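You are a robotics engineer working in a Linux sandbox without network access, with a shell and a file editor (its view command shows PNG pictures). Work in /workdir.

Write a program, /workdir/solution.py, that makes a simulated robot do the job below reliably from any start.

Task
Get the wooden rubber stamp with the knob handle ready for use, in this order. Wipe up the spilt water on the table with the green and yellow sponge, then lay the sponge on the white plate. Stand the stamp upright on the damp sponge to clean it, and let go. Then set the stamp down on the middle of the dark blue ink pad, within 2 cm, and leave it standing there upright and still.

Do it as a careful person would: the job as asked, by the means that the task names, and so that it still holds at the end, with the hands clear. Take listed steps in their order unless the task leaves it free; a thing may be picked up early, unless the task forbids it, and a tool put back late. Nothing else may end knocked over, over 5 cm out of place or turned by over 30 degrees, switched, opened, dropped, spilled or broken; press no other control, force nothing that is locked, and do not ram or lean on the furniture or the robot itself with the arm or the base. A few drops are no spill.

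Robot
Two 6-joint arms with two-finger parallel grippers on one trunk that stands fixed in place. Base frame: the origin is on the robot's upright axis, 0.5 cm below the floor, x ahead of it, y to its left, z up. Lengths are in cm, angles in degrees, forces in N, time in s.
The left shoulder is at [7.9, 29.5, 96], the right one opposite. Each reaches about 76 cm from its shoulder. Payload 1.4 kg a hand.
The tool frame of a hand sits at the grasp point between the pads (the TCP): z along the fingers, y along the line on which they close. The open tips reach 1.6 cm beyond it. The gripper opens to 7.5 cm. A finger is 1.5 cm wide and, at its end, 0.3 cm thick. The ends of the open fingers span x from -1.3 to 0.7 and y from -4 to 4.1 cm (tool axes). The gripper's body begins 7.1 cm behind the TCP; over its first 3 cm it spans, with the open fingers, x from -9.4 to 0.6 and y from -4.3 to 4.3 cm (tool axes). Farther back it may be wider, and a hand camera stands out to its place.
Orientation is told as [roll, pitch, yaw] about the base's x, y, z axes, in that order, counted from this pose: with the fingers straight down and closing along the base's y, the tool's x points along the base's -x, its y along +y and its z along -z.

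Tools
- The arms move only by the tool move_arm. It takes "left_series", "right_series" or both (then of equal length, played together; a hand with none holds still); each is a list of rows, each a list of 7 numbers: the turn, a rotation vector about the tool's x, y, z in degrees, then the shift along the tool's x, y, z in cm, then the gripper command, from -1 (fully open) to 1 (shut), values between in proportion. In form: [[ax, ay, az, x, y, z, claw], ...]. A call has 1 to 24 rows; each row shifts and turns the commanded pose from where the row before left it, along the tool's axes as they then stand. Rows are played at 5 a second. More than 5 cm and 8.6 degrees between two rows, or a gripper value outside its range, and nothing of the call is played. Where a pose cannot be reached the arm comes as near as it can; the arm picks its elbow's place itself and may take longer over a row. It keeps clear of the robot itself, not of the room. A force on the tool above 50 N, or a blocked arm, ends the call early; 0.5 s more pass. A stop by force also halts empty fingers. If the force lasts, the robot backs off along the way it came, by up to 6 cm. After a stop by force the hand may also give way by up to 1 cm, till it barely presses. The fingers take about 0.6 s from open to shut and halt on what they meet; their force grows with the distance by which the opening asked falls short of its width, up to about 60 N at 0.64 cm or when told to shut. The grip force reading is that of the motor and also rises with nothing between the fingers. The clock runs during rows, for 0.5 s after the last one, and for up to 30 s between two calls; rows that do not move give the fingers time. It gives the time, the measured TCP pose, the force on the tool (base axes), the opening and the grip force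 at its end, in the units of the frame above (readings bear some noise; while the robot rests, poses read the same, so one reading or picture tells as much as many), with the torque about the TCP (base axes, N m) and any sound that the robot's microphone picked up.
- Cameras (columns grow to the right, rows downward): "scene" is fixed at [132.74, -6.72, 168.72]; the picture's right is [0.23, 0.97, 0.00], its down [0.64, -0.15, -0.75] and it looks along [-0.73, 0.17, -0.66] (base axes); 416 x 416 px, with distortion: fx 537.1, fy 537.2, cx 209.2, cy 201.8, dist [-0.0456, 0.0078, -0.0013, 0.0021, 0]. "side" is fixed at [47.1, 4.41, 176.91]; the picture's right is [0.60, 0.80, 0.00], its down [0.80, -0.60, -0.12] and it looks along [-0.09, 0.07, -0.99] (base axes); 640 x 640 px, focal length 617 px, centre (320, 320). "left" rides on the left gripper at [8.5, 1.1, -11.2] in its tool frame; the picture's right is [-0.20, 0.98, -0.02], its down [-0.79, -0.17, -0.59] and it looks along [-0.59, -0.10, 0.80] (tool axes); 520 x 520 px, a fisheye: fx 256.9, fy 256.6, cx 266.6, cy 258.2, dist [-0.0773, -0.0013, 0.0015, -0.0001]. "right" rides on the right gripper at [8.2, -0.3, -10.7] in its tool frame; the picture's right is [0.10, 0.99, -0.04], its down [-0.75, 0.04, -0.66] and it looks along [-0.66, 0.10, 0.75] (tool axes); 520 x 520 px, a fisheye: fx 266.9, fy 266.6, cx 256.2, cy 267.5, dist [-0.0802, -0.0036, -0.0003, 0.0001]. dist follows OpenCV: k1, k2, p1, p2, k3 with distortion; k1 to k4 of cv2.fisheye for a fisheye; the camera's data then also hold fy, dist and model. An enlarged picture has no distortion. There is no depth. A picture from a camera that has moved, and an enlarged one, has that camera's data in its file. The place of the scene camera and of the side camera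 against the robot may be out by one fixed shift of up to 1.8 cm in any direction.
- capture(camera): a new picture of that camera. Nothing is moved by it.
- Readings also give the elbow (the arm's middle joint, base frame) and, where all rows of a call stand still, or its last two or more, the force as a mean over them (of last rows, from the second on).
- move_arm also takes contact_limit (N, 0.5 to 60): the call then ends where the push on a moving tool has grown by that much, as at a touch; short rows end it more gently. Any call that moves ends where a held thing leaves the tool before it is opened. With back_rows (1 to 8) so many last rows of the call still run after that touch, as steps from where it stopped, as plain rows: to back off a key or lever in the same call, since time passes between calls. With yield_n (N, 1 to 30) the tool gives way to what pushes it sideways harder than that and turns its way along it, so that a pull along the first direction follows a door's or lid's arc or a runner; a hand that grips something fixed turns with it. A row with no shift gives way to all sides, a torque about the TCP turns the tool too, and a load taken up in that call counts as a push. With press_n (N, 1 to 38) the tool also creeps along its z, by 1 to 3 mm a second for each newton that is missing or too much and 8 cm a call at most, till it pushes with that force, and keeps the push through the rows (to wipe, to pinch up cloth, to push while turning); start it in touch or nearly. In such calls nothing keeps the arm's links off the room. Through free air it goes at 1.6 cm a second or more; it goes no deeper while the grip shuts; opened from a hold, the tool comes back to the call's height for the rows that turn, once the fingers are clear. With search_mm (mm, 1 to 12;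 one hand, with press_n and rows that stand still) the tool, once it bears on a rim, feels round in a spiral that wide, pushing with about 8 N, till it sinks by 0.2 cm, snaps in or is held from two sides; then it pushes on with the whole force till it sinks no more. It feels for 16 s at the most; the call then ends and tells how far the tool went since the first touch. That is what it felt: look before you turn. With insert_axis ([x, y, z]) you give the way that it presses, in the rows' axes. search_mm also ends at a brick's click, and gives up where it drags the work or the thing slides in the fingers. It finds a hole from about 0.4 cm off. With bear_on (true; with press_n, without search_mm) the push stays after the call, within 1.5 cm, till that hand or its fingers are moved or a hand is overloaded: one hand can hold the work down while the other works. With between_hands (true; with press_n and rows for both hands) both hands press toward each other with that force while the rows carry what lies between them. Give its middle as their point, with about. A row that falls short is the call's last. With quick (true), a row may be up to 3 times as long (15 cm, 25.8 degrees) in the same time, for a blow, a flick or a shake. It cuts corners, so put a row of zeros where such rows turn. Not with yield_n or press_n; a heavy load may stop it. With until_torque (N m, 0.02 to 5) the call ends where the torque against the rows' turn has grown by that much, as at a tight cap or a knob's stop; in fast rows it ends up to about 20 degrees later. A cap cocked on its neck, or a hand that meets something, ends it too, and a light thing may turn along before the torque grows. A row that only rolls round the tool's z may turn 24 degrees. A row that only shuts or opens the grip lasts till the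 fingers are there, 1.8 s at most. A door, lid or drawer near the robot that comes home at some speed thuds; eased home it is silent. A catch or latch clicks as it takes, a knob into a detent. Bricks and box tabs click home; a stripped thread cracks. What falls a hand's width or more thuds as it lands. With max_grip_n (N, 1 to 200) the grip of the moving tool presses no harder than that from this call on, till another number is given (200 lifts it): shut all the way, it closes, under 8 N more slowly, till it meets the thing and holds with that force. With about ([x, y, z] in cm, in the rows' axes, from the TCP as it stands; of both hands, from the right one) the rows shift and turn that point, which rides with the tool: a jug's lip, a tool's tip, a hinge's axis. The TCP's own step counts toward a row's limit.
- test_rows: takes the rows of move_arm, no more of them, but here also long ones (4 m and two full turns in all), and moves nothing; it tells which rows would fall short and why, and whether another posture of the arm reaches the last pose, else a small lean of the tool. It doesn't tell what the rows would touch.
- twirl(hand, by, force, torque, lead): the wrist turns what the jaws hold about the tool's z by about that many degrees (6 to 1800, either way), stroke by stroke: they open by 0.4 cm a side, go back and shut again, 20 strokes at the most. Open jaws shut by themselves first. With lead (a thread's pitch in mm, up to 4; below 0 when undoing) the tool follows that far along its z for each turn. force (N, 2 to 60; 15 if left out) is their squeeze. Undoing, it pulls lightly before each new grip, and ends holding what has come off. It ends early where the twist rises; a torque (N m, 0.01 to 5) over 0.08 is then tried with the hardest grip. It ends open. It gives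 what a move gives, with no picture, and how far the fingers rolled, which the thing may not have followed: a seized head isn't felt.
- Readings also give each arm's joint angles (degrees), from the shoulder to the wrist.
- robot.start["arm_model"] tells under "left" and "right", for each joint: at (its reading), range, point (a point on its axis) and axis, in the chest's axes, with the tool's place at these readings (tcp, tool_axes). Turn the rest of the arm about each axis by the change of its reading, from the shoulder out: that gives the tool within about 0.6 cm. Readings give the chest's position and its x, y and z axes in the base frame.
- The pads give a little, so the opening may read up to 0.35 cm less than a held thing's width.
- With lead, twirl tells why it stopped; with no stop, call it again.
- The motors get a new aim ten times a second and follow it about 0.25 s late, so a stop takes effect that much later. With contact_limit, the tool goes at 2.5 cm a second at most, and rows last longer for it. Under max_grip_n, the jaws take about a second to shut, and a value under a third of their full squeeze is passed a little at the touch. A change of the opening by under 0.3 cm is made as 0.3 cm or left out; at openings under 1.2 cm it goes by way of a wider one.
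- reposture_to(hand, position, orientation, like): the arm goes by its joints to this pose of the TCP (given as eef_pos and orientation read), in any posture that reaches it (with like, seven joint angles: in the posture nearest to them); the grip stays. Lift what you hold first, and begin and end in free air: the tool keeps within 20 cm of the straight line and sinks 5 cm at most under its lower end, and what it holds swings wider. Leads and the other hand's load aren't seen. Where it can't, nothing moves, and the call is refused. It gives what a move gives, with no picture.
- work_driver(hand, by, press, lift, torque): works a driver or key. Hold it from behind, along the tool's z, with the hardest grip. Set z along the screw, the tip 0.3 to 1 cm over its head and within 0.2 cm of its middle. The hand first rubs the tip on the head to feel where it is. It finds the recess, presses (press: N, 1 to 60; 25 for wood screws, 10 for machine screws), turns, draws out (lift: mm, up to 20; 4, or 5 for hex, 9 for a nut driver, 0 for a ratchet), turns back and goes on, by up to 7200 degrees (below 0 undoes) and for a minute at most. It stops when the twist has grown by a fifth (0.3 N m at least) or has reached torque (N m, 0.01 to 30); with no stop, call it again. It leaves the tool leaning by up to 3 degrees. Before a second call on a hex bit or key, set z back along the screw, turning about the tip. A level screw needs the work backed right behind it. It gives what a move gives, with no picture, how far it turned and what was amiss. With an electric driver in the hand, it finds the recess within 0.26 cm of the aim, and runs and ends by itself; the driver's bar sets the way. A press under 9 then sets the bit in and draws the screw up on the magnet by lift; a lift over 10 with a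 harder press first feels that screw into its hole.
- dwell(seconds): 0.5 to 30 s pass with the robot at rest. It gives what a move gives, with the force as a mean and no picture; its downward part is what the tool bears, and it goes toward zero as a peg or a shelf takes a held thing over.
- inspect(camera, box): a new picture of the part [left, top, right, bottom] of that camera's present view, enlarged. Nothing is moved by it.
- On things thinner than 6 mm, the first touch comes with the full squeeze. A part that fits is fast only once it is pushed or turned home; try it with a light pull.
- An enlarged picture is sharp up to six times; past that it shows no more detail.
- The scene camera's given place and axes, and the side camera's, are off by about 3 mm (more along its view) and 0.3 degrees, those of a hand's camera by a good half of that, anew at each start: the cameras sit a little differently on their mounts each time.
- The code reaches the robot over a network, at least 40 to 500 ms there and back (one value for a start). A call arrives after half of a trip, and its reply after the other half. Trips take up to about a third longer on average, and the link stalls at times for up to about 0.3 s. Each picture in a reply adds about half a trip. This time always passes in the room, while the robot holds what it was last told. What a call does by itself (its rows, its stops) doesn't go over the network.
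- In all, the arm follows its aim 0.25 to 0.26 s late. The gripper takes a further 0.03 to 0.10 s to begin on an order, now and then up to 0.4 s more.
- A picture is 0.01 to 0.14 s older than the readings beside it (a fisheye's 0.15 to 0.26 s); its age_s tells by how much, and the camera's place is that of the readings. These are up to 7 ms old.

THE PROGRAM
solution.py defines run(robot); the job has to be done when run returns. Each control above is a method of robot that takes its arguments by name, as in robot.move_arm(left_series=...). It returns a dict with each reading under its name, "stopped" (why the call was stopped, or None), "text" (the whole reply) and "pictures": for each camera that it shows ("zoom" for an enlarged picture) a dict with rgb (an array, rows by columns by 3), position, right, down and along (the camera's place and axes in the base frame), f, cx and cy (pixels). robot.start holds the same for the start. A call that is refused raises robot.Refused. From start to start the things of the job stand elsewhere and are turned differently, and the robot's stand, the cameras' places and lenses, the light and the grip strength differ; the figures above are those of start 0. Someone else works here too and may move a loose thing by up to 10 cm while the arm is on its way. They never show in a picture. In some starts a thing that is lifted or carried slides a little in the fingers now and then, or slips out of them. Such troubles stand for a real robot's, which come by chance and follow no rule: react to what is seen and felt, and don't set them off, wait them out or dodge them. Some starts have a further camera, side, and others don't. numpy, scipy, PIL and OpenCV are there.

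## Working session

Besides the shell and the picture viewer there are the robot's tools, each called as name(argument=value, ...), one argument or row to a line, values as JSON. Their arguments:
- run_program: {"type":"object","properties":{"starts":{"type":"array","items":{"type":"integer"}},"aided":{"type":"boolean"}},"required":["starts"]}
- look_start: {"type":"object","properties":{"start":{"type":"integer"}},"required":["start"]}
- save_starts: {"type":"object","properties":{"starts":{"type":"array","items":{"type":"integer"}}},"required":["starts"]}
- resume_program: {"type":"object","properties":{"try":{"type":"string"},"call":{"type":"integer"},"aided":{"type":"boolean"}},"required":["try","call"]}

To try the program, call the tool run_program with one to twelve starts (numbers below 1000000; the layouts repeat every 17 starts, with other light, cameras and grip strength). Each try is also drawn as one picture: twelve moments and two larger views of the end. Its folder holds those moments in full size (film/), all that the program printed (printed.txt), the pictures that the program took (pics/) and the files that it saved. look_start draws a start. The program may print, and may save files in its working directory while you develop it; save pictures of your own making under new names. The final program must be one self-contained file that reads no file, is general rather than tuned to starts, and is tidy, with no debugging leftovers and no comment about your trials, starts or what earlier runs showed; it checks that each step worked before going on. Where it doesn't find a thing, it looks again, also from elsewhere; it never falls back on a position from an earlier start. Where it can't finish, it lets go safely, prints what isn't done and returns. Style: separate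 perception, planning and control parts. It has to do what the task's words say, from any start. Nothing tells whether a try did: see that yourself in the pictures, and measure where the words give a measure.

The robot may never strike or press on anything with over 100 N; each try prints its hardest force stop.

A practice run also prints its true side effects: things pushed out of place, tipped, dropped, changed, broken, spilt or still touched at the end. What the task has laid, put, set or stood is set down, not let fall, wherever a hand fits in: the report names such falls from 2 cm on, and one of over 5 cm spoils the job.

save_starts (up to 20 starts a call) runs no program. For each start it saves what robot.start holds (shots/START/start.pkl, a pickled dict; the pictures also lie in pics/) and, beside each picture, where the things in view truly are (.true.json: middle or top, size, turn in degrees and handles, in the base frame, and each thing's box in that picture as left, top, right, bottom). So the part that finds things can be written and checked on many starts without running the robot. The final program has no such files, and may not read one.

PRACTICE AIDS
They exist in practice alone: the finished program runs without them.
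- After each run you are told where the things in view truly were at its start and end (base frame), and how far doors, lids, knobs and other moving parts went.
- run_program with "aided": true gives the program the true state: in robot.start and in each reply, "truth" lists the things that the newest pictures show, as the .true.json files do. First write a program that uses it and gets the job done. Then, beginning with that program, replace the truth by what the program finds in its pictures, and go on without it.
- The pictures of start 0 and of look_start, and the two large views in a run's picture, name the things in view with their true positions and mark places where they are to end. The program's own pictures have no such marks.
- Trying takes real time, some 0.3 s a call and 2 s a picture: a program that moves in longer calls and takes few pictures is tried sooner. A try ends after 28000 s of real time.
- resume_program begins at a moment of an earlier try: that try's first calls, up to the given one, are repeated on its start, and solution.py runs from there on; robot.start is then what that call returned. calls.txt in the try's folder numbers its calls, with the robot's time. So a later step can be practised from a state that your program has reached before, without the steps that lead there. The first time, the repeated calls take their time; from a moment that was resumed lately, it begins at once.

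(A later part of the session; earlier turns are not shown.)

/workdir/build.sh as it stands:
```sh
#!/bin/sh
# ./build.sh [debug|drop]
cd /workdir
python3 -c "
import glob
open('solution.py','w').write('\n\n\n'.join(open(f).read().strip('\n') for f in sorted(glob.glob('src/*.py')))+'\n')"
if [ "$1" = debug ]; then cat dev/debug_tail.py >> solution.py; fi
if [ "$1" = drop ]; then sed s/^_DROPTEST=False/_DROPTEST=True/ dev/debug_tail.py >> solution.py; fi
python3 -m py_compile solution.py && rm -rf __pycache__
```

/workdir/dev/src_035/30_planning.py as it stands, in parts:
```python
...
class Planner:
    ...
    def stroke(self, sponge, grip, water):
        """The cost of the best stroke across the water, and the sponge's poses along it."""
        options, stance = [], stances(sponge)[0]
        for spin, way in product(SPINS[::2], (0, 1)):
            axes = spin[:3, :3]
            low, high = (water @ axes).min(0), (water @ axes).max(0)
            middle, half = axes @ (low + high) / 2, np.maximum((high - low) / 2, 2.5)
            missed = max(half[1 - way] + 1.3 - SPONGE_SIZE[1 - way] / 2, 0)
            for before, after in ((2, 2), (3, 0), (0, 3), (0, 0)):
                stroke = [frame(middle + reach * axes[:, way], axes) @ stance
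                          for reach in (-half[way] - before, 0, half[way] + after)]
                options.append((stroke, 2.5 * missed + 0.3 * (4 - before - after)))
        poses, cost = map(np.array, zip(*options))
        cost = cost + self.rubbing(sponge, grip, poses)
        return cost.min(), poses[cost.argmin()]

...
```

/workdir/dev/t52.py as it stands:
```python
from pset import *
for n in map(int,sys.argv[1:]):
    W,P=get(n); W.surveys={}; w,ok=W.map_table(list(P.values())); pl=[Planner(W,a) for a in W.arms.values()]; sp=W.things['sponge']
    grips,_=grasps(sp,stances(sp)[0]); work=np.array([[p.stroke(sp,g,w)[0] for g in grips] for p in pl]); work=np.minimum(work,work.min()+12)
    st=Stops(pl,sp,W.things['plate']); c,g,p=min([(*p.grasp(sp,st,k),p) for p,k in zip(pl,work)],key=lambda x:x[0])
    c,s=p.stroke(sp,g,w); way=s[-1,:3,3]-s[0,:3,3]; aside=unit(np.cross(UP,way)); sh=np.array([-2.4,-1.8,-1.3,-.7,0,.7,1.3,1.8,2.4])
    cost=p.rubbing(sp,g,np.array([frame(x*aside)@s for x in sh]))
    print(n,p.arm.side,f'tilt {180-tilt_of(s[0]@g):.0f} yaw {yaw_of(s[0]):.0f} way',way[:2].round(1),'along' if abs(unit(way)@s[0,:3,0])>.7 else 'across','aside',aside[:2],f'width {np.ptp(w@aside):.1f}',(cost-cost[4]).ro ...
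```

```bash
cd /workdir/dev && export OMP_NUM_THREADS=1 OPENBLAS_NUM_THREADS=1; A="714 511 614 513 616 515 516 721 620"; B="519 622 623 624 625 728 321 628 619 731"; (python3 t52.py $A > /tmp/a.txt & python3 t52.py $B > /tmp/b.txt; wait); cat /tmp/a.txt /tmp/b.txt > /tmp/old.txt
sed -i 's/2.5 \* missed + 0.3/6 * missed + 0.3/' ../src/30_planning.py; (python3 t52.py $A > /tmp/a.txt & python3 t52.py $B > /tmp/b.txt; wait); cat /tmp/a.txt /tmp/b.txt > /tmp/new.txt; diff /tmp/old.txt /tmp/new.txt | grep '^[<>]'; echo; grep along /tmp/new.txt
(python3 sim.py plain 0 0 1 2 3 4 5 6 7 8 > /tmp/a.txt 2>&1 & python3 sim.py plain 0 9 10 11 12 13 14 15 16 > /tmp/b.txt 2>&1; wait); cat /tmp/a.txt /tmp/b.txt | cut -c1-200
```

```text
< 714 left tilt 45 yaw 100 way [-1.7  9.6] along aside [-0.98 -0.17] width 6.4 [-0.8 -0.8 -0.8 -0.8  0.   2.6 11.6  inf  inf]
> 714 left tilt 10 yaw -120 way [ 7.4 -4.3] across aside [0.5  0.87] width 7.4 [ inf  inf  inf  inf  0.  -2.  -2.9 -3.5 -4.1]
< 614 right tilt 28 yaw 60 way [-7.  4.] across aside [-0.5  -0.87] width 7.2 [ 0.7  0.3  0.1 -0.   0.   0.   0.   0.   0. ]
< 513 right tilt 28 yaw 60 way [-8.   4.6] across aside [-0.5  -0.87] width 7.2 [ 0.7  0.3  0.1 -0.   0.   0.   0.1  0.3  0.8]
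> 614 right tilt 28 yaw 80 way [-8.6  1.5] across aside [-0.17 -0.98] width 6.8 [ inf  2.4  1.4  0.6  0.  -0.3 -0.4 -0.4 -0.4]
> 513 right tilt 28 yaw 80 way [-9.6  1.7] across aside [-0.17 -0.98] width 6.9 [ inf  2.   1.1  0.5  0.  -0.2 -0.2 -0.2 -0.1]
< 515 right tilt 35 yaw 60 way [-7.2  4.2] across aside [-0.5  -0.87] width 7.2 [ 0.8  0.3  0.1 -0.   0.   0.3  0.7  1.2  2.3]
> 515 right tilt 35 yaw 80 way [-8.6  1.5] across aside [-0.17 -0.98] width 6.9 [ inf  2.2  1.3  0.5  0.  -0.2 -0.   0.1  0.3]
< 519 right tilt 28 yaw -120 way [ 8.  -4.6] across aside [0.5  0.87] width 7.2 [ 0.   0.   0.   0.   0.  -0.   0.1  0.3  0.7]
< 622 right tilt 35 yaw 80 way [1.7 9.4] along aside [-0.98  0.17] width 6.1 [0.8 0.5 0.3 0.  0.  2.3 inf inf inf]
> 519 right tilt 28 yaw -100 way [ 8.6 -1.5] across aside [0.17 0.98] width 6.6 [-0.  -0.1 -0.1 -0.1  0.   0.3  0.7  1.3  2.4]
> 622 left tilt 0 yaw -180 way [  0. -10.] across aside [1. 0.] width 6.5 [ 2.1  0.7  0.5  0.3  0.  -0.1 -0.1  0.2  0.8]
< 625 right tilt 40 yaw 40 way [-6.4  7.6] across aside [-0.77 -0.64] width 7.0 [ 0.1 -0.  -0.  -0.   0.   0.   0.3  1.   2.4]
< 728 right tilt 35 yaw 80 way [ 1.9 10.8] along aside [-0.98  0.17] width 6.1 [ 0.2 -0.1 -0.3 -0.5  0.   inf  inf  inf  inf]
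> 625 right tilt 40 yaw 80 way [-9.6  1.7] across aside [-0.17 -0.98] width 7.0 [ 0.1 -0.  -0.  -0.   0.   0.   0.   0.   0. ]
> 728 left tilt 0 yaw -180 way [  0.  -10.5] across aside [1. 0.] width 6.5 [ 2.6  2.   1.6  0.9  0.  -0.6 -0.8 -0.8 -0.8]
< 628 right tilt 28 yaw 60 way [-8.   4.6] across aside [-0.5  -0.87] width 7.4 [ inf  2.1  1.1  0.4  0.  -0.2 -0.2 -0.2 -0.2]
> 628 right tilt 35 yaw 80 way [-9.5  1.7] across aside [-0.17 -0.98] width 7.0 [ 1.6  0.9  0.5  0.2  0.  -0.  -0.   0.   0. ]
< 731 left tilt 45 yaw 100 way [-1.7  9.6] along aside [-0.98 -0.17] width 6.0 [-0.4 -0.4 -0.4 -0.4  0.   1.6  6.3  inf  inf]
> 731 left tilt 10 yaw 140 way [-6.6 -7.8] across aside [ 0.77 -0.64] width 5.9 [ inf  inf  inf  1.7  0.  -1.3 -2.2 -2.5 -2.5]

0 l+spo10 -10@0.0 l+spo45 -45@0.6 l+sta50 -50@3.8 l+sta50 -50@1.4 | room 1.2 spare 4 top 6 calls 78 cpu 11 | ok
1 r+spo28 -28@0.6 r+sta55 -55@3.8 l+sta65 -65@1.4 | room 1.0 spare 5 top 5 calls 65 cpu 10 | ok
2 r+spo28 -28@0.6 l+sta20 -20@0.0 r+sta30 -30@3.8 l+sta65 -65@1.4 | room 0.9 spare 4 top 5 calls 78 cpu 13 | ok
3 r+spo28 -28@0.6 l+sta60 -60@3.8 l+sta60 -60@1.4 | room 1.4 spare 9 top 5 calls 65 cpu 11 | ok
4 l+spo0 -0@0.0 r+spo28 -28@0.6 l+sta20 -20@0.0 r+sta30 -30@3.8 r+sta65 -65@1.4 | room 0.8 spare 12 top 5 calls 93 cpu 13 | ok
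5 r+spo28 -28@0.6 l+sta60 -60@3.8 l+sta60 -60@1.4 | room 1.3 spare 9 top 5 calls 64 cpu 10 | ok
6 l+spo0 -0@0.0 r+spo10 -10@0.6 r+sta50 -50@3.8 r+sta45 -45@1.4 | room 1.2 spare 6 top 5 calls 78 cpu 11 | ok
7 l+spo0 -0@0.0 r+spo10 -10@0.6 r+sta10 -10@3.8 l+sta50 -50@1.4 | room 0.6 spare 6 top 5 calls 79 cpu 13 | ok
8 l+spo0 -0@0.0 r+spo10 -10@0.6 l+sta45 -45@3.8 r+sta45 -45@1.4 | room 1.2 spare 11 top 5 calls 77 cpu 12 | ok
9 l+spo10 -10@0.0 r+spo20 -20@0.6 r+sta60 -60@3.8 r+sta65 -65@1.4 | room 1.3 spare 10 top 5 calls 79 cpu 12 | ok
10 l+spo0 -0@0.0 r+spo10 -10@0.6 r+sta38 -38@3.8 l+sta55 -55@1.4 | room 1.1 spare 3 top 5 calls 80 cpu 12 | ok
11 l+spo0 -0@0.0 r+spo20 -20@0.6 r+sta38 -38@3.8 r+sta38 -38@1.4 | room 1.2 spare 3 top 5 calls 77 cpu 11 | ok
12 r+spo28 -28@0.6 l+sta55 -55@3.8 l+sta55 -55@1.4 | room 1.3 spare 6 top 5 calls 65 cpu 10 | ok
13 r+spo40 -40@0.6 r+sta60 -60@3.8 r+sta50 -50@1.4 | room 1.3 spare 5 top 5 calls 63 cpu 10 | ok
14 l+spo0 -0@0.0 r+spo20 -20@0.6 r+sta38 -38@3.8 l+sta55 -55@1.4 | room 1.1 spare 0 top 5 calls 79 cpu 12 | ok
15 l+spo28 -28@0.0 r+spo12 -12@0.6 r+sta55 -55@0.0 r+sta10 -10@3.8 r+sta10 -10@1.4 | room 1.1 spare 9 top 5 calls 92 cpu 13 | ok
16 r+spo28 -28@0.6 l+sta38 -38@3.8 l+sta45 -45@1.4 | room 0.9 spare 9 top 5 calls 61 cpu 10 | ok
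```

```bash
cd /workdir/dev && export OMP_NUM_THREADS=1 OPENBLAS_NUM_THREADS=1; sed -i 's/6 \* missed + 0.3/(2.5 + 4 * missed) * missed + 0.3/' ../src/30_planning.py; A="714 511 614 513 616 515 516 721 620"; B="519 622 623 624 625 728 321 628 619 731"; (python3 t52.py $A > /tmp/a.txt & python3 t52.py $B > /tmp/b.txt; wait); cat /tmp/a.txt /tmp/b.txt > /tmp/new.txt; diff /tmp/old.txt /tmp/new.txt | grep '^>' | cut -c1-70; grep -c along /tmp/new.txt; cd .. && ./build.sh && md5sum solution.py && awk 'length>100' solution.py; diff solution.py dev/plain_035.py
```

```text
> 714 left tilt 10 yaw -120 way [ 7.4 -4.3] across aside [0.5  0.87] w
> 513 right tilt 28 yaw 80 way [-9.6  1.7] across aside [-0.17 -0.98] 
> 515 right tilt 35 yaw 80 way [-8.6  1.5] across aside [-0.17 -0.98] 
> 622 left tilt 0 yaw -180 way [  0. -10.] across aside [1. 0.] width 
> 728 left tilt 0 yaw -180 way [  0.  -10.5] across aside [1. 0.] widt
> 628 right tilt 35 yaw 80 way [-9.5  1.7] across aside [-0.17 -0.98] 
> 731 left tilt 10 yaw 140 way [-6.6 -7.8] across aside [ 0.77 -0.64] 
0
e4312f8f7d5d64d7e51c76cc5452a334  solution.py
1368c1368
<                 options.append((stroke, (2.5 + 4 * missed) * missed + 0.3 * (4 - before - after)))
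---
>                 options.append((stroke, 2.5 * missed + 0.3 * (4 - before - after)))
```

run_program(
  starts=[816,817,820,821,826,827,828,830,832,833,847,850],
)

```text
start 816: the program ran to its end; ended at 288 s after 279 calls; force stops 0; side effects: none; picture: runs/037_start816/film.png
truly, at the start (base frame, cm): sponge middle [41.7, -2.6, 78.1]; side plate middle [66.9, 4.4, 77.4], turned 18.0 degrees; rubber stamp middle [51.0, 8.8, 80.4], turned 69.0 degrees; ink pad middle [57.4, 28.9, 77.2], turned -173.0 degrees; pedestal pen drawer middle [35.2, 35.4, 55.3], slid to 5.59 (shut 0.0, open 38.0)
truly, at the end (base frame, cm): sponge middle [67.1, 4.3, 78.7]; side plate middle [67.0, 4.4, 77.4], turned 18.0 degrees; rubber stamp middle [58.1, 28.9, 81.8], turned 90.0 degrees; ink pad middle [57.6, 28.9, 77.2], turned -174.0 degrees; loan scanner middle [38.7, 58.9, 93.7], turned -39.0 degrees
truly, parts that move: pedestal pen drawer slides from 0 (shut) to 380 (open) mm: 55.9 at the start, 55.9 to 55.9 on the way, 55.9 at the end; pedestal bindery drawer slides from 0 (shut) to 380 (open) mm: 69.1 at the start, 69.1 to 69.1 on the way, 69.1 at the end; television remote three button slides from 0 (shut) to 2 (open) mm: -0 at the start, -0 to -0 on the way, -0 at the end; label printer print button slides from 0 (shut) to 3 (open) mm: -0 at the start, -0 to -0 on the way, -0 at the end; label printer lid turns from 0 (shut) to 100 (open) degrees: -0 at the start, -0 to -0 on the way, -0 at the end; air conditioner remote turbo button slides from 0 (shut) to 2 (open) mm: -0 at the start, -0 to -0 on the way, -0 at the end; air conditioner remote eco button slides from 0 (shut) to 2 (open) mm: -0 at the start, -0 to -0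 on the way, -0 at the end; air conditioner remote cooler button slides from 0 (shut) to 2 (open) mm: -0 at the start, -0 to -0 on the way, -0 at the end
Done: the table is dry, the sponge is on the plate and the stamp stands on the ink pad.

start 817: the program ran to its end; ended at 191 s after 225 calls; force stops 0; side effects: none; picture: runs/037_start817/film.png
truly, at the start (base frame, cm): sponge middle [35.5, 0.1, 77.0]; side plate middle [57.6, -19.7, 76.3], turned -49.0 degrees; rubber stamp middle [42.5, 26.2, 79.3], turned 31.0 degrees; ink pad middle [66.9, 22.6, 76.0], turned 18.0 degrees
truly, at the end (base frame, cm): sponge middle [57.7, -19.6, 77.6]; side plate middle [57.6, -19.7, 76.3], turned -49.0 degrees; rubber stamp middle [67.1, 22.7, 80.7], turned 21.0 degrees; ink pad middle [67.0, 22.6, 76.0], turned 18.0 degrees
truly, parts that move: television remote back button slides from 0 (shut) to 2 (open) mm: -0 at the start, -0 to -0 on the way, -0 at the end; television remote three button slides from 0 (shut) to 2 (open) mm: -0 at the start, -0 to -0 on the way, -0 at the end; television remote two button slides from 0 (shut) to 2 (open) mm: -0 at the start, -0 to -0 on the way, -0 at the end; television remote one button slides from 0 (shut) to 2 (open) mm: -0 at the start, -0 to -0 on the way, -0 at the end; pedestal pen drawer slides from 0 (shut) to 380 (open) mm: 0 at the start, 0 to 0 on the way, 0 at the end; television remote mute button slides from 0 (shut) to 2 (open) mm: -0 at the start, -0 to -0 on the way, -0 at the end; loan scanner return button slides from 0 (shut) to 3 (open) mm: -0 at the start, -0 to -0 on the way, -0 at the end; television remote softer button slides from 0 (shut) to 2 (open) mm: -0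 at the start, -0 to -0 on the way, -0 at the end
Done: the table is dry, the sponge is on the plate and the stamp stands on the ink pad.

start 820: the program ran to its end; ended at 267 s after 336 calls; force stops 0; side effects: none; picture: runs/037_start820/film.png
truly, at the start (base frame, cm): sponge middle [45.7, 16.4, 76.7]; side plate middle [60.7, -15.4, 76.1], turned -128.0 degrees; rubber stamp middle [56.0, 31.1, 79.1], turned 25.0 degrees; ink pad middle [67.5, 3.6, 75.8], turned -58.0 degrees; television remote three button middle [65.4, 50.9, 77.7], slid to -0.0 (shut 0.0, open 0.2); television remote back button middle [67.0, 49.2, 77.7], slid to -0.0 (shut 0.0, open 0.2); loan scanner middle [48.0, 57.1, 92.4], turned -47.0 degrees; television remote one button middle [67.3, 52.7, 77.7], slid to -0.0 (shut 0.0, open 0.2); television remote two button middle [68.9, 51.0, 77.7], slid to -0.0 (shut 0.0, open 0.2); loan scanner return button middle [58.9, 61.7, 80.8], slid to -0.0 (shut 0.0, open 0.3); television remote softer button middle [69.3, 54.4, 77.7], slid to -0.0 (shut 0.0, open 0.2); television remote mute button middle [70.8, 52.7, 77.7], slid to -0.0 (shut 0.0, open 0.2); television remote middle [69.0, 52.6, 76.3], turned -47.0 degrees
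truly, at the end (base frame, cm): sponge middle [60.8, -15.5, 77.4]; side plate middle [60.9, -15.3, 76.1], turned -128.0 degrees; rubber stamp middle [67.4, 3.5, 80.5], turned -19.0 degrees; ink pad middle [67.5, 3.6, 75.8], turned -58.0 degrees
truly, parts that move: television remote three button slides from 0 (shut) to 2 (open) mm: -0 at the start, -0 to -0 on the way, -0 at the end; television remote back button slides from 0 (shut) to 2 (open) mm: -0 at the start, -0 to -0 on the way, -0 at the end; television remote one button slides from 0 (shut) to 2 (open) mm: -0 at the start, -0 to -0 on the way, -0 at the end; television remote two button slides from 0 (shut) to 2 (open) mm: -0 at the start, -0 to -0 on the way, -0 at the end; loan scanner return button slides from 0 (shut) to 3 (open) mm: -0 at the start, -0 to -0 on the way, -0 at the end; television remote softer button slides from 0 (shut) to 2 (open) mm: -0 at the start, -0 to -0 on the way, -0 at the end; television remote mute button slides from 0 (shut) to 2 (open) mm: -0 at the start, -0 to -0 on the way, -0 at the end; pedestal pen drawer slides from 0 (shut) to 380 (open) mm: 0 at the start, 0 to 0 on the way, 0 at the end
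Done: the table is dry, the sponge is on the plate and the stamp stands on the ink pad.

start 821: the program ran to its end; ended at 254 s after 225 calls; force stops 0; side effects: none; picture: runs/037_start821/film.png
truly, at the start (base frame, cm): sponge middle [31.7, 4.3, 77.1]; side plate middle [58.3, -12.7, 76.5], turned 172.0 degrees; rubber stamp middle [56.3, 27.3, 79.4], turned 43.0 degrees; ink pad middle [57.5, 19.1, 76.2], turned 35.0 degrees
truly, at the end (base frame, cm): sponge middle [58.2, -13.0, 77.7]; side plate middle [58.3, -12.7, 76.5], turned 172.0 degrees; rubber stamp middle [52.9, 15.6, 80.8], turned 29.0 degrees; ink pad middle [52.8, 15.2, 76.2], turned 36.0 degrees
truly, parts that move: television remote back button slides from 0 (shut) to 2 (open) mm: -0 at the start, -0 to -0 on the way, -0 at the end; television remote three button slides from 0 (shut) to 2 (open) mm: -0 at the start, -0 to -0 on the way, -0 at the end; television remote two button slides from 0 (shut) to 2 (open) mm: -0 at the start, -0 to -0 on the way, -0 at the end; television remote one button slides from 0 (shut) to 2 (open) mm: -0 at the start, -0 to -0 on the way, -0 at the end; label printer print button slides from 0 (shut) to 3 (open) mm: -0 at the start, -0 to -0 on the way, -0 at the end; television remote mute button slides from 0 (shut) to 2 (open) mm: -0 at the start, -0 to -0 on the way, -0 at the end; air conditioner remote turbo button slides from 0 (shut) to 2 (open) mm: -0 at the start, -0 to -0 on the way, -0 at the end; television remote softer button slides from 0 (shut) to 2 (open) mm: -0 at the start, -0 to -0 on the way, -0 at the end
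Done: the table is dry, the sponge is on the plate and the stamp stands on the ink pad.

start 826: the program ran to its end; ended at 236 s after 279 calls; force stops 0; side effects: none; picture: runs/037_start826/film.png
truly, at the start (base frame, cm): sponge middle [37.1, 5.7, 77.6]; side plate middle [49.3, -19.9, 76.9], turned 148.0 degrees; rubber stamp middle [41.7, 18.4, 79.9], turned 23.0 degrees; ink pad middle [57.9, 15.7, 76.7], turned -66.0 degrees; television remote three button middle [61.8, 48.2, 78.5], slid to -0.0 (shut 0.0, open 0.2)
truly, at the end (base frame, cm): sponge middle [49.3, -19.9, 78.2]; side plate middle [49.3, -19.9, 76.9], turned 148.0 degrees; rubber stamp middle [58.4, 15.7, 81.3], turned 11.0 degrees; ink pad middle [58.2, 15.7, 76.7], turned -66.0 degrees; loan scanner middle [44.6, 55.0, 93.2], turned -49.0 degrees
truly, parts that move: television remote three button slides from 0 (shut) to 2 (open) mm: -0 at the start, -0 to -0 on the way, -0 at the end; loan scanner return button slides from 0 (shut) to 3 (open) mm: -0 at the start, -0 to -0 on the way, -0 at the end; air conditioner remote turbo button slides from 0 (shut) to 2 (open) mm: -0 at the start, -0 to -0 on the way, -0 at the end; television remote back button slides from 0 (shut) to 2 (open) mm: -0 at the start, -0 to -0 on the way, -0 at the end; television remote one button slides from 0 (shut) to 2 (open) mm: -0 at the start, -0 to -0 on the way, -0 at the end; television remote two button slides from 0 (shut) to 2 (open) mm: -0 at the start, -0 to -0 on the way, -0 at the end; pedestal bindery drawer slides from 0 (shut) to 380 (open) mm: 0 at the start, 0 to 0 on the way, 0 at the end; television remote softer button slides from 0 (shut) to 2 (open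) mm: -0 at the start, -0 to -0 on the way, -0 at the end
Done: the table is dry, the sponge is on the plate and the stamp stands on the ink pad.

start 827: the program ran to its end; ended at 256 s after 284 calls; force stops 0; side effects: none; picture: runs/037_start827/film.png
truly, at the start (base frame, cm): sponge middle [33.4, -1.1, 77.5]; side plate middle [56.3, -18.9, 76.8], turned 143.0 degrees; rubber stamp middle [47.1, 15.1, 79.8], turned 28.0 degrees; ink pad middle [52.3, 7.8, 76.6], turned -74.0 degrees
truly, at the end (base frame, cm): sponge middle [56.3, -18.9, 78.1]; side plate middle [56.3, -18.9, 76.8], turned 143.0 degrees; rubber stamp middle [52.5, 7.9, 81.2], turned 9.0 degrees; ink pad middle [52.4, 7.8, 76.6], turned -74.0 degrees; loan scanner middle [40.0, 54.2, 93.1], turned -47.0 degrees; loan scanner return button middle [50.9, 58.9, 81.6], slid to -0.0 (shut 0.0, open 0.3); loan scanner lend button middle [45.5, 64.7, 81.6], slid to -0.0 (shut 0.0, open 0.3)
truly, parts that move: loan scanner return button slides from 0 (shut) to 3 (open) mm: -0 at the start, -0 to -0 on the way, -0 at the end; loan scanner lend button slides from 0 (shut) to 3 (open) mm: -0 at the start, -0 to -0 on the way, -0 at the end; pedestal bindery drawer slides from 0 (shut) to 380 (open) mm: 66.5 at the start, 66.5 to 66.5 on the way, 66.5 at the end; television remote three button slides from 0 (shut) to 2 (open) mm: -0 at the start, -0 to -0 on the way, -0 at the end; television remote back button slides from 0 (shut) to 2 (open) mm: -0 at the start, -0 to -0 on the way, -0 at the end; label printer print button slides from 0 (shut) to 3 (open) mm: -0 at the start, -0 to -0 on the way, -0 at the end; air conditioner remote turbo button slides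 from 0 (shut) to 2 (open) mm: -0 at the start, -0 to -0 on the way, -0 at the end; air conditioner remote eco button slides from 0 (shut) to 2 (open) mm: -0 at the start, -0 to -0 on the way, -0 at the end
Done: the table is dry, the sponge is on the plate and the stamp stands on the ink pad.

start 828: the program ran to its end; ended at 198 s after 224 calls; force stops 0; side effects: none; picture: runs/037_start828/film.png
truly, at the start (base frame, cm): sponge middle [27.4, 7.8, 78.3]; side plate middle [57.5, -12.0, 77.6], turned -133.0 degrees; rubber stamp middle [42.5, 28.0, 80.6], turned 49.0 degrees; ink pad middle [55.6, 30.1, 77.4], turned 32.0 degrees; loan scanner middle [41.8, 59.2, 93.9], turned -43.0 degrees
truly, at the end (base frame, cm): sponge middle [57.3, -12.0, 78.9]; side plate middle [57.5, -12.0, 77.6], turned -133.0 degrees; rubber stamp middle [56.2, 30.1, 82.0], turned 50.0 degrees; ink pad middle [55.7, 30.1, 77.4], turned 32.0 degrees
truly, parts that move: pedestal pen drawer slides from 0 (shut) to 380 (open) mm: 65.8 at the start, 65.8 to 65.8 on the way, 65.8 at the end; television remote three button slides from 0 (shut) to 2 (open) mm: -0 at the start, -0 to -0 on the way, -0 at the end; television remote back button slides from 0 (shut) to 2 (open) mm: -0 at the start, -0 to -0 on the way, -0 at the end; air conditioner remote turbo button slides from 0 (shut) to 2 (open) mm: -0 at the start, -0 to -0 on the way, -0 at the end; television remote two button slides from 0 (shut) to 2 (open) mm: -0 at the start, -0 to -0 on the way, -0 at the end; television remote one button slides from 0 (shut) to 2 (open) mm: -0 at the start, -0 to -0 on the way, -0 at the end; loan scanner return button slides from 0 (shut) to 3 (open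) mm: -0 at the start, -0 to -0 on the way, -0 at the end; air conditioner remote cooler button slides from 0 (shut) to 2 (open) mm: -0 at the start, -0 to -0 on the way, -0 at the end
Done: the table is dry, the sponge is on the plate and the stamp stands on the ink pad.

start 830: the program ran to its end; ended at 296 s after 293 calls; force stops 0; side effects: none; picture: runs/037_start830/film.png
truly, at the start (base frame, cm): sponge middle [43.6, -1.9, 77.9]; side plate middle [52.9, -17.2, 77.2], turned 41.0 degrees; rubber stamp middle [50.7, 6.4, 80.2], turned 28.0 degrees; ink pad middle [54.4, 15.4, 77.0], turned -44.0 degrees
truly, at the end (base frame, cm): sponge middle [52.8, -17.4, 78.5]; side plate middle [52.9, -17.2, 77.2], turned 41.0 degrees; rubber stamp middle [55.2, 15.5, 81.6], turned 21.0 degrees; ink pad middle [54.7, 15.3, 77.0], turned -44.0 degrees; loan scanner middle [41.9, 56.3, 93.5], turned -45.0 degrees
truly, parts that move: pedestal pen drawer slides from 0 (shut) to 380 (open) mm: 36.3 at the start, 36.3 to 36.3 on the way, 36.3 at the end; television remote three button slides from 0 (shut) to 2 (open) mm: -0 at the start, -0 to -0 on the way, -0 at the end; television remote back button slides from 0 (shut) to 2 (open) mm: -0 at the start, -0 to -0 on the way, -0 at the end; television remote one button slides from 0 (shut) to 2 (open) mm: -0 at the start, -0 to -0 on the way, -0 at the end; loan scanner return button slides from 0 (shut) to 3 (open) mm: -0 at the start, -0 to -0 on the way, -0 at the end; television remote two button slides from 0 (shut) to 2 (open) mm: -0 at the start, -0 to -0 on the way, -0 at the end; pedestal bindery drawer slides from 0 (shut) to 380 (open) mm: 0 at the start, 0 to 0 on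 the way, 0 at the end; label printer print button slides from 0 (shut) to 3 (open) mm: -0 at the start, -0 to -0 on the way, -0 at the end
Done: the table is dry, the sponge is on the plate and the stamp stands on the ink pad.

start 832: the program ran to its end; ended at 194 s after 228 calls; force stops 0; side effects: none; picture: runs/037_start832/film.png
truly, at the start (base frame, cm): sponge middle [37.5, 8.7, 78.1]; side plate middle [51.2, -10.2, 77.4], turned 38.0 degrees; rubber stamp middle [51.6, 25.6, 80.4], turned 33.0 degrees; ink pad middle [63.5, 17.4, 77.1], turned -154.0 degrees; loan scanner middle [45.5, 55.8, 93.7], turned -42.0 degrees; television remote three button middle [63.5, 50.1, 79.0], slid to -0.0 (shut 0.0, open 0.2); television remote back button middle [65.4, 48.8, 79.0], slid to -0.0 (shut 0.0, open 0.2); loan scanner return button middle [55.9, 61.5, 82.1], slid to -0.0 (shut 0.0, open 0.3); television remote one button middle [65.0, 52.2, 79.0], slid to -0.0 (shut 0.0, open 0.2); television remote two button middle [66.9, 50.9, 79.0], slid to -0.0 (shut 0.0, open 0.2); loan scanner lend button middle [49.9, 66.8, 82.1], slid to -0.0 (shut 0.0, open 0.3); television remote middle [66.7, 52.6, 77.6], turned -35.0 degrees
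truly, at the end (base frame, cm): sponge middle [51.5, -10.2, 78.7]; side plate middle [51.2, -10.2, 77.4], turned 38.0 degrees; rubber stamp middle [64.0, 17.5, 81.8], turned 31.0 degrees; ink pad middle [63.6, 17.4, 77.1], turned -154.0 degrees; loan scanner middle [45.5, 55.8, 93.7], turned -42.0 degrees
truly, parts that move: television remote three button slides from 0 (shut) to 2 (open) mm: -0 at the start, -0 to -0 on the way, -0 at the end; television remote back button slides from 0 (shut) to 2 (open) mm: -0 at the start, -0 to -0 on the way, -0 at the end; loan scanner return button slides from 0 (shut) to 3 (open) mm: -0 at the start, -0 to -0 on the way, -0 at the end; television remote one button slides from 0 (shut) to 2 (open) mm: -0 at the start, -0 to -0 on the way, -0 at the end; television remote two button slides from 0 (shut) to 2 (open) mm: -0 at the start, -0 to -0 on the way, -0 at the end; loan scanner lend button slides from 0 (shut) to 3 (open) mm: -0 at the start, -0 to -0 on the way, -0 at the end; pedestal pen drawer slides from 0 (shut) to 380 (open) mm: 50.4 at the start, 50.4 to 50.4 on the way, 50.4 at the end; television remote mute button slides from 0 (shut) to 2 (open) mm: -0 at the start, -0 to -0 on the way, -0 at the end
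Done: the table is dry, the sponge is on the plate and the stamp stands on the ink pad.

start 833: the program ran to its end; ended at 256 s after 225 calls; force stops 0; side effects: none; picture: runs/037_start833/film.png
truly, at the start (base frame, cm): sponge middle [41.7, -2.6, 78.1]; side plate middle [66.9, 4.4, 77.4], turned 18.0 degrees; rubber stamp middle [51.0, 8.8, 80.4], turned 69.0 degrees; ink pad middle [57.5, 28.9, 77.2], turned -173.0 degrees
truly, at the end (base frame, cm): sponge middle [66.9, 4.5, 78.7]; side plate middle [66.9, 4.5, 77.4], turned 18.0 degrees; rubber stamp middle [57.7, 28.9, 81.8], turned 90.0 degrees; ink pad middle [57.6, 28.9, 77.2], turned -174.0 degrees; loan scanner middle [38.7, 58.9, 93.7], turned -39.0 degrees
truly, parts that move: pedestal pen drawer slides from 0 (shut) to 380 (open) mm: 55.9 at the start, 55.9 to 55.9 on the way, 55.9 at the end; pedestal bindery drawer slides from 0 (shut) to 380 (open) mm: 69.1 at the start, 69.1 to 69.1 on the way, 69.1 at the end; television remote three button slides from 0 (shut) to 2 (open) mm: -0 at the start, -0 to -0 on the way, -0 at the end; television remote back button slides from 0 (shut) to 2 (open) mm: -0 at the start, -0 to -0 on the way, -0 at the end; label printer print button slides from 0 (shut) to 3 (open) mm: -0 at the start, -0 to -0 on the way, -0 at the end; air conditioner remote turbo button slides from 0 (shut) to 2 (open) mm: -0 at the start, -0 to -0 on the way, -0 at the end; air conditioner remote eco button slides from 0 (shut) to 2 (open) mm: -0 at the start, -0 to -0 on the way, -0 at the end; air conditioner remote cooler button slides from 0 (shut) to 2 (open) mm: -0 at the start, -0 to -0 on the way, -0 at the end
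Done: the table is dry, the sponge is on the plate and the stamp stands on the ink pad.

start 847: the program ran to its end; ended at 273 s after 273 calls; force stops 0; side effects: none; picture: runs/037_start847/film.png
truly, at the start (base frame, cm): sponge middle [43.6, -1.9, 77.9]; side plate middle [52.9, -17.2, 77.2], turned 41.0 degrees; rubber stamp middle [50.7, 6.4, 80.2], turned 28.0 degrees; ink pad middle [54.4, 15.4, 77.0], turned -44.0 degrees
truly, at the end (base frame, cm): sponge middle [52.9, -17.2, 78.5]; side plate middle [52.9, -17.2, 77.2], turned 41.0 degrees; rubber stamp middle [54.7, 15.3, 81.6], turned 31.0 degrees; ink pad middle [54.5, 15.4, 77.0], turned -44.0 degrees; loan scanner middle [41.9, 56.3, 93.5], turned -45.0 degrees
truly, parts that move: pedestal pen drawer slides from 0 (shut) to 380 (open) mm: 36.3 at the start, 36.3 to 36.3 on the way, 36.3 at the end; television remote three button slides from 0 (shut) to 2 (open) mm: -0 at the start, -0 to -0 on the way, -0 at the end; television remote back button slides from 0 (shut) to 2 (open) mm: -0 at the start, -0 to -0 on the way, -0 at the end; loan scanner return button slides from 0 (shut) to 3 (open) mm: -0 at the start, -0 to -0 on the way, -0 at the end; television remote one button slides from 0 (shut) to 2 (open) mm: -0 at the start, -0 to -0 on the way, -0 at the end; television remote two button slides from 0 (shut) to 2 (open) mm: -0 at the start, -0 to -0 on the way, -0 at the end; pedestal bindery drawer slides from 0 (shut) to 380 (open) mm: 0 at the start, 0 to 0 on the way, 0 at the end; television remote softer button slides from 0 (shut) to 2 (open) mm: -0 at the start, -0 to -0 on the way, -0 at the end
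Done: the table is dry, the sponge is on the plate and the stamp stands on the ink pad.

start 850: the program ran to its end; ended at 398 s after 362 calls; force stops 0; side effects: none; picture: runs/037_start850/film.png
truly, at the start (base frame, cm): sponge middle [41.7, -2.6, 78.1]; side plate middle [66.9, 4.4, 77.4], turned 18.0 degrees; rubber stamp middle [51.0, 8.8, 80.4], turned 69.0 degrees; ink pad middle [57.4, 28.9, 77.2], turned -173.0 degrees
truly, at the end (base frame, cm): sponge middle [72.0, 6.2, 78.7]; side plate middle [72.2, 6.2, 77.4], turned 18.0 degrees; rubber stamp middle [57.7, 29.0, 81.8], turned 90.0 degrees; ink pad middle [57.4, 28.9, 77.2], turned -173.0 degrees; loan scanner middle [38.7, 58.9, 93.7], turned -39.0 degrees; loan scanner return button middle [48.8, 65.2, 82.2], slid to -0.0 (shut 0.0, open 0.3)
truly, parts that move: pedestal pen drawer slides from 0 (shut) to 380 (open) mm: 55.9 at the start, 55.9 to 55.9 on the way, 55.9 at the end; television remote three button slides from 0 (shut) to 2 (open) mm: -0 at the start, -0 to -0 on the way, -0 at the end; television remote back button slides from 0 (shut) to 2 (open) mm: -0 at the start, -0 to -0 on the way, -0 at the end; loan scanner return button slides from 0 (shut) to 3 (open) mm: -0 at the start, -0 to -0 on the way, -0 at the end; pedestal bindery drawer slides from 0 (shut) to 380 (open) mm: 69.1 at the start, 69.1 to 69.1 on the way, 69.1 at the end; television remote one button slides from 0 (shut) to 2 (open) mm: -0 at the start, -0 to -0 on the way, -0 at the end; air conditioner remote turbo button slides from 0 (shut) to 2 (open) mm: -0 at the start, -0 to -0 on the way, -0 at the end; television remote two button slides from 0 (shut) to 2 (open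) mm: -0 at the start, -0 to -0 on the way, -0 at the end
Trying again: the plate isn't where it was
Done: the table is dry, the sponge is on the plate and the stamp stands on the ink pad.
```

```bash
cd /workdir && md5sum solution.py && wc -l solution.py && ls runs | tail -3 && cd dev && cat t50.py && python3 t50.py 037 && ls -la /workdir/pics/m.png
```

```text
e4312f8f7d5d64d7e51c76cc5452a334  solution.py
2048 solution.py
037_start833
037_start847
037_start850
from lib import *
from mkset import data
T=pickle.load(open('/tmp/set/true.pkl','rb')); ims=[];lab=[]
for d in sorted(glob.glob(f'../runs/{sys.argv[1]}_start*')):
    n=int(d.split('start')[1]); TP=true_poses(load(n%17)[1]); w=np.median([T[k] for k in T if k%17==n%17],0)
    fs=sorted(glob.glob(d+'/pics/*.png'),key=lambda f:int(os.path.basename(f).split('_')[0]))
    cam='side' if any(f.endswith('side.png') for f in fs) else 'right'; own=[f for f in fs if f.endswith(cam+'.png')]
    for f,t in ((own[2],'before'),(own[-1],'end')):
        D=data(f); p=Picture(D,Estimate(camera_pose(D))); C=Chart(w-8,w+8,0.1); ims.append(np.uint8(p.colours(p.pixels(C.points(w[2])))[...,::-1])); lab.append(f'{n} {t}')
    # looks with both hands parked that follow a release: zoom pictures of the scene camera
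    looks=[k for k,f in enumerate(fs) if f.endswith('right.png') and fs[k-1].endswith('left.png')]
    for k,t in ((looks[-3],'sponge'),(looks[-1],'pad')):
        j=max(i for i in range(k) if fs[i].endswith('scene.png')); ims.append(cv2.imread(fs[j+1])); lab.append(t)
mont(ims,'../pics/m.png',8,170,lab)
-rw-r--r-- 1 agent agent 1556984 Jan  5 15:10 /workdir/pics/m.png
```

View /workdir/pics/m.png

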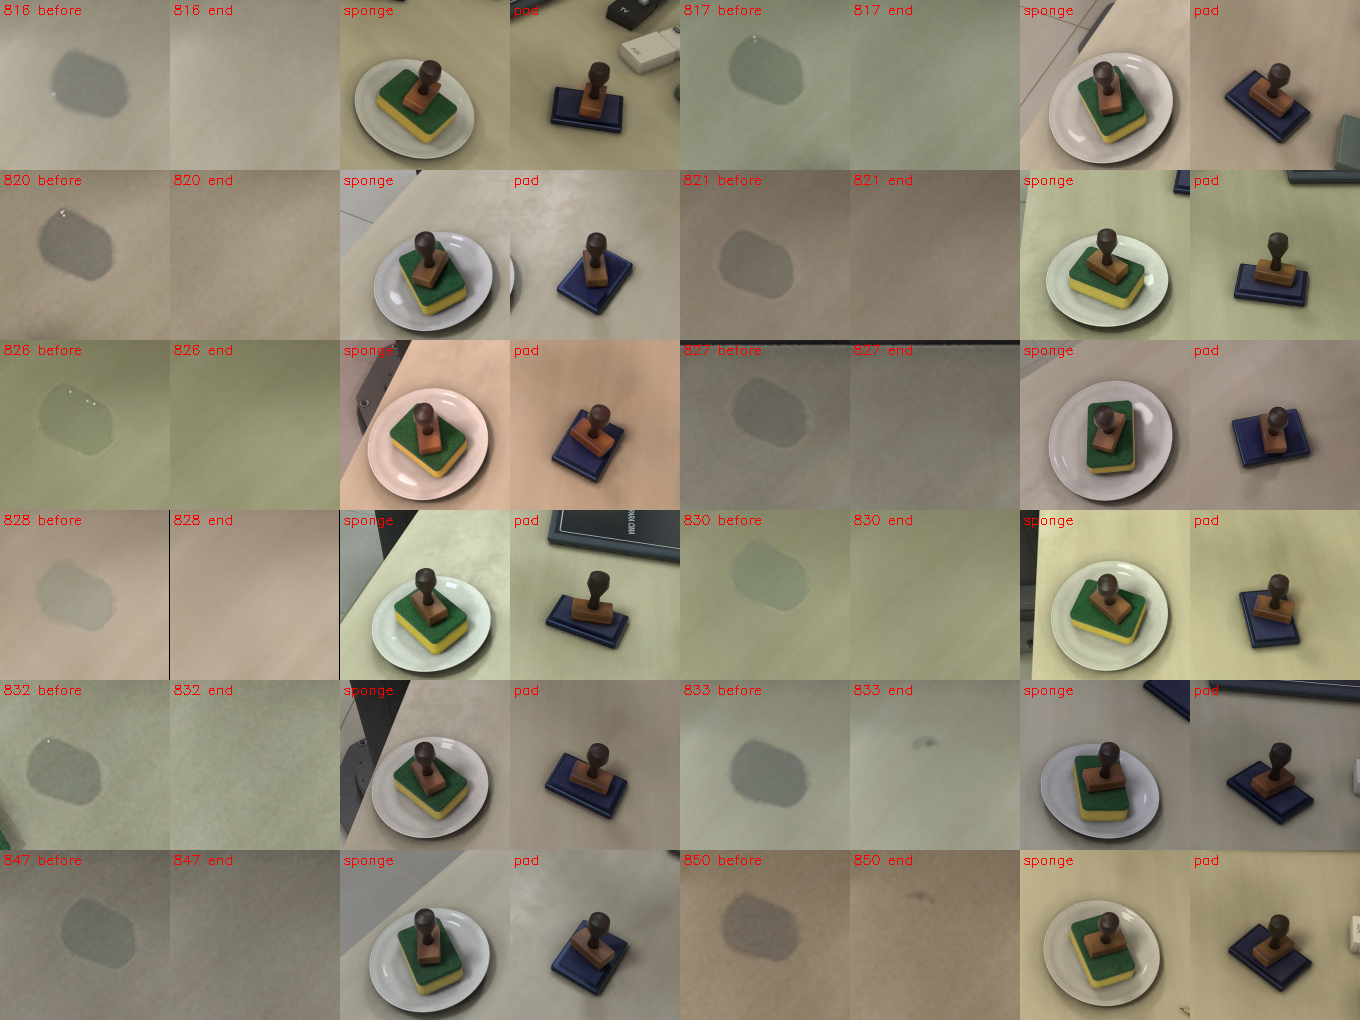

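```bash
cd /workdir && ls src dev && cat build.sh && wc -l src/* && cat runs/037_start833/printed.txt runs/037_start850/printed.txt runs/037_start816/printed.txt && grep -n "def \|^class " solution.py
```

```text
dev:
cam.py
col.py
debug_tail.py
ed.py
edge_tail.py
grip.py
lib.py
m1.py
mkset.py
mkset2.py
mont.py
nowater_tail.py
ov.py
plain_030.py
plain_035.py
probe2.py
pset.py
replay.py
rl.py
scan.py
sim.py
src_030
src_035
t1.py
t10.py
t11.py
t12.py
t13.py
t14.py
t15.py
t16.py
t17.py
t18.py
t19.py
t2.py
t20.py
t21.py
t22.py
t23.py
t24.py
t25.py
t26.py
t27.py
t28.py
t29.py
t3.py
t30.py
t31.py
t32.py
t33.py
t34.py
t35.py
t36.py
t37.py
t38.py
t39.py
t4.py
t40.py
t41.py
t42.py
t43.py
t44.py
t45.py
t46.py
t47.py
t48.py
t49.py
t5.py
t50.py
t51.py
t52.py
t6.py
t7.py
t8.py
t9.py

src:
00_head.py
10_geometry.py
12_shapes.py
13_kinematics.py
14_pictures.py
16_world.py
30_planning.py
40_control.py
#!/bin/sh
# ./build.sh [debug|drop]
cd /workdir
python3 -c "
import glob
open('solution.py','w').write('\n\n\n'.join(open(f).read().strip('\n') for f in sorted(glob.glob('src/*.py')))+'\n')"
if [ "$1" = debug ]; then cat dev/debug_tail.py >> solution.py; fi
if [ "$1" = drop ]; then sed s/^_DROPTEST=False/_DROPTEST=True/ dev/debug_tail.py >> solution.py; fi
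python3 -m py_compile solution.py && rm -rf __pycache__
   19 src/00_head.py
   78 src/10_geometry.py
  113 src/12_shapes.py
   77 src/13_kinematics.py
  340 src/14_pictures.py
  505 src/16_world.py
  385 src/30_planning.py
  529 src/40_control.py
 2046 total
Done: the table is dry, the sponge is on the plate and the stamp stands on the ink pad.
Trying again: the plate isn't where it was
Done: the table is dry, the sponge is on the plate and the stamp stands on the ink pad.
Done: the table is dry, the sponge is on the plate and the stamp stands on the ink pad.
27:def unit(v):
31:def frame(position=(0, 0, 0), axes=None):
40:def inverse(pose):
44:def apply(pose, points):
48:def shifted(pose, shift):
52:def turn(vector):
57:def turn_vector(axes):
61:def turn_onto(a, b):
67:def level(position, yaw):
71:def yaw_of(pose):
75:def tilt_of(pose):
79:def wrap(angle, period=360.0):
83:def gap(a, b):
89:def between(a, b, step=3.0, angle=6.0):
98:class Solid:
101:    def __init__(self, *rings, colour=None):
107:    def distance(self, points):
111:    def hides(self, eye, points, margin):
120:    def outline(self, eye, spacing):
134:def ring(radius, z, count=16):
139:def rounded(length, width, radius, z):
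145:def grid(xs, ys, zs):
193:def gripper_shape(opening):
204:def link_shape(a, b, radius):
215:def angle_about(axis, a, b):
220:class Kinematics:
225:    def __init__(self, model, chest):
244:    def forward(self, angles):
255:    def solve(self, poses, offsets):
307:def has_colour(colour, tone):
311:def blur(image, sigma):
315:def disc(radius):
319:def doubt(shift=0, swing=0, growth=0, lever=(0, 0, 0), axes=np.eye(3)):
330:class Estimate:
333:    def __init__(self, pose, spread=doubt(), parent=None):
337:    def reset(self, pose, spread=doubt(), parent=None):
343:    def nudge(self, step):
350:    def pose(self):
354:    def place(self):
357:    def chain(self):
361:class Thing(Estimate):
367:    def __init__(self, name):
375:    def centre(self):
379:    def top(self):
384:    def lowest(self):
388:    def fallen(self):
392:    def on_edge(self):
395:    def settled(self, pose, ground):
402:    def rests_on(self, point, radius):
410:def camera_pose(data):
415:class Picture:
418:    def __init__(self, data, camera, wood=None):
427:    def eye(self):
430:    def pixels(self, points):
446:    def rays(self, pixels):
453:    def covers(self, pixels):
460:    def colours(self, pixels, sigma=0):
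465:    def tones(self, colours):
468:    def density(self, point):
472:    def learn_wood(self, points):
482:class Chart:
485:    def __init__(self, low, high, cell):
490:    def points(self, z):
493:    def tones(self, picture, z):
500:    def read(self, layer, points):
510:class Edges:
516:    def __init__(self, picture, thing, screens, reach):
545:    def _search(self, places, ways, middle, colour, reach):
575:    def misses(self):
580:    def matched(self):
584:def agreement(edges):
589:def confirmed(edges):
593:def hidden(edges):
598:def adjust(edges, nodes, slack):
647:class Arm:
654:    def __init__(self, side, start):
671:    def take_readings(self, reply):
673:        def own(name):
683:    def pose_at(self, angles):
686:    def solve(self, poses):
690:    def spine(self, angles):
699:    def screens(self, with_hand):
708:    def gripper(self):
711:    def centre_camera(self, picture):
727:    def _slopes(self):
733:    def loosen(self):
741:    def learn(self):
750:class World:
753:    def __init__(self, start):
767:    def picture(self, name, data, wood=None):
773:    def take_readings(self, reply):
777:    def standing(self):
780:    def robot_screens(self, picture):
790:    def screens(self, picture, thing=None, margin=0.25):
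799:    def fit(self, pictures, things, nodes, reaches):
806:    def ground(self, name, points):
817:    def stand(self, thing, pose):
832:    def release(self, thing):
838:    def hold(self, thing, arm, local):
844:    def sightings(self, name, picture, area):
866:    def guesses(self, thing, picture, turns, area):
883:    def search(self, thing, pictures, area, least=0):
907:    def follow(self, thing, pictures):
929:    def follow_held(self, thing, arm, pictures):
945:    def update(self, pictures):
972:    def align(self, arm, pictures):
986:    def calibrate(self, pictures):
1005:    def marks(self, pictures, chart):
1026:    def map_table(self, pictures):
1048:    def water_left(self, pictures, puddle):
1064:def tint(tones):
1069:def wetness(tones):
1074:def local_mean(values, valid, sigma):
1078:def grown(mask, radius):
1082:def opened(mask, radius):
1087:def distance_from(mask):
1091:def patches(values, thresholds, radius):
1098:def rim_contrast(layers, patch, cell):
1116:def find_puddle(layers, cell, likelihood):
1149:class Trouble(Exception):
1153:class Mishap(Trouble):
1157:class NoWay(Mishap):
1161:def skin(points, spacing):
1169:def hand_skin(arm, opening):
1177:def box_distance(points, low, high):
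1182:def line_distance(points, a, b):
1187:def carried(poses, points):
1193:def tool_axes(yaw, tilt):
1198:def backed_off(pose, distance):
1203:def pressing(arm, pose):
1209:def droop(load):
1214:def touchdown(load, goal):
1225:def lookout(arm, heading=-10, reach=15):
1233:def stances(thing):
1243:def grasps(thing, stance):
1275:class Planner:
1278:    def __init__(self, world, arm):
1284:    def room(self, points, ignore=None, parked=True):
1304:    def spare(self, poses):
1316:    def strain(self, poses):
1324:    def crowding(self, poses, points, ignore):
1333:    def cost(self, poses, thing):
1346:    def free_spot(self, thing):
1357:    def stroke(self, sponge, grip, water):
1373:    def rubbing(self, sponge, grip, strokes):
1382:    def zigzag(self, sponge, grip, stroke):
1390:    def grasping(self, thing, poses, stance, stops):
1396:    def placing(self, thing, grips, stops):
1400:    def grasp(self, thing, stops, work):
1406:    def push(self, sponge):
1420:    def viewpoint(self, points, load):
1442:    def routes(self, goal, load=None):
1476:    def lifts(self, path, points, load):
1483:        def demand(values, wanted):
1499:class Stops:
1506:    def __init__(self, planners, thing, support):
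1528:def claw(width):
1532:class Hand:
1535:    def __init__(self, robot, world, arm):
1541:    def pose(self):
1545:    def lag(self):
1550:    def load(self):
1554:    def feels_load(self):
1557:    def aimed_angles(self):
1560:    def rows(self, aims):
1565:    def series(self, rows):
1568:    def send(self, rows):
1586:    def play(self, angles):
1598:    def follow(self, path, pace):
1613:    def move(self, goal, pace=1.2):
1619:    def travel(self, goal):
1631:    def creep(self, goal, tolerance=0.25):
1645:    def raise_aim(self, height):
1649:    def lower(self, height):
1659:    def grip(self, width):
1669:    def park(self):
1685:class Job:
1688:    def __init__(self, robot):
1698:    def capture(self, name):
1701:    def enlarge(self, name, picture, points):
1713:    def look(self, hands, *points):
1723:    def views(self, *areas):
1746:    def find(self, *things):
1757:    def watch(self, hand):
1765:    def clear(self):
1770:    def take(self, thing, support, work=(0, 0)):
1809:    def lift(self, hand):
1819:    def carry(self, hand, support):
1831:    def set_down(self, hand, support):
1853:    def put_aside(self, hand, here=False):
1862:    def let_go(self, hand):
1874:    def lay_flat(self):
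1891:    def recover(self):
1906:    def give_up(self):
1918:    def persist(self, step):
1933:    def take_bearings(self):
1950:    def survey(self):
1963:    def wipe(self):
1991:    def make_room(self):
1998:    def table_is_dry(self):
2014:    def bring(self, thing, support):
2022:    def check(self):
2029:def run(robot):
```

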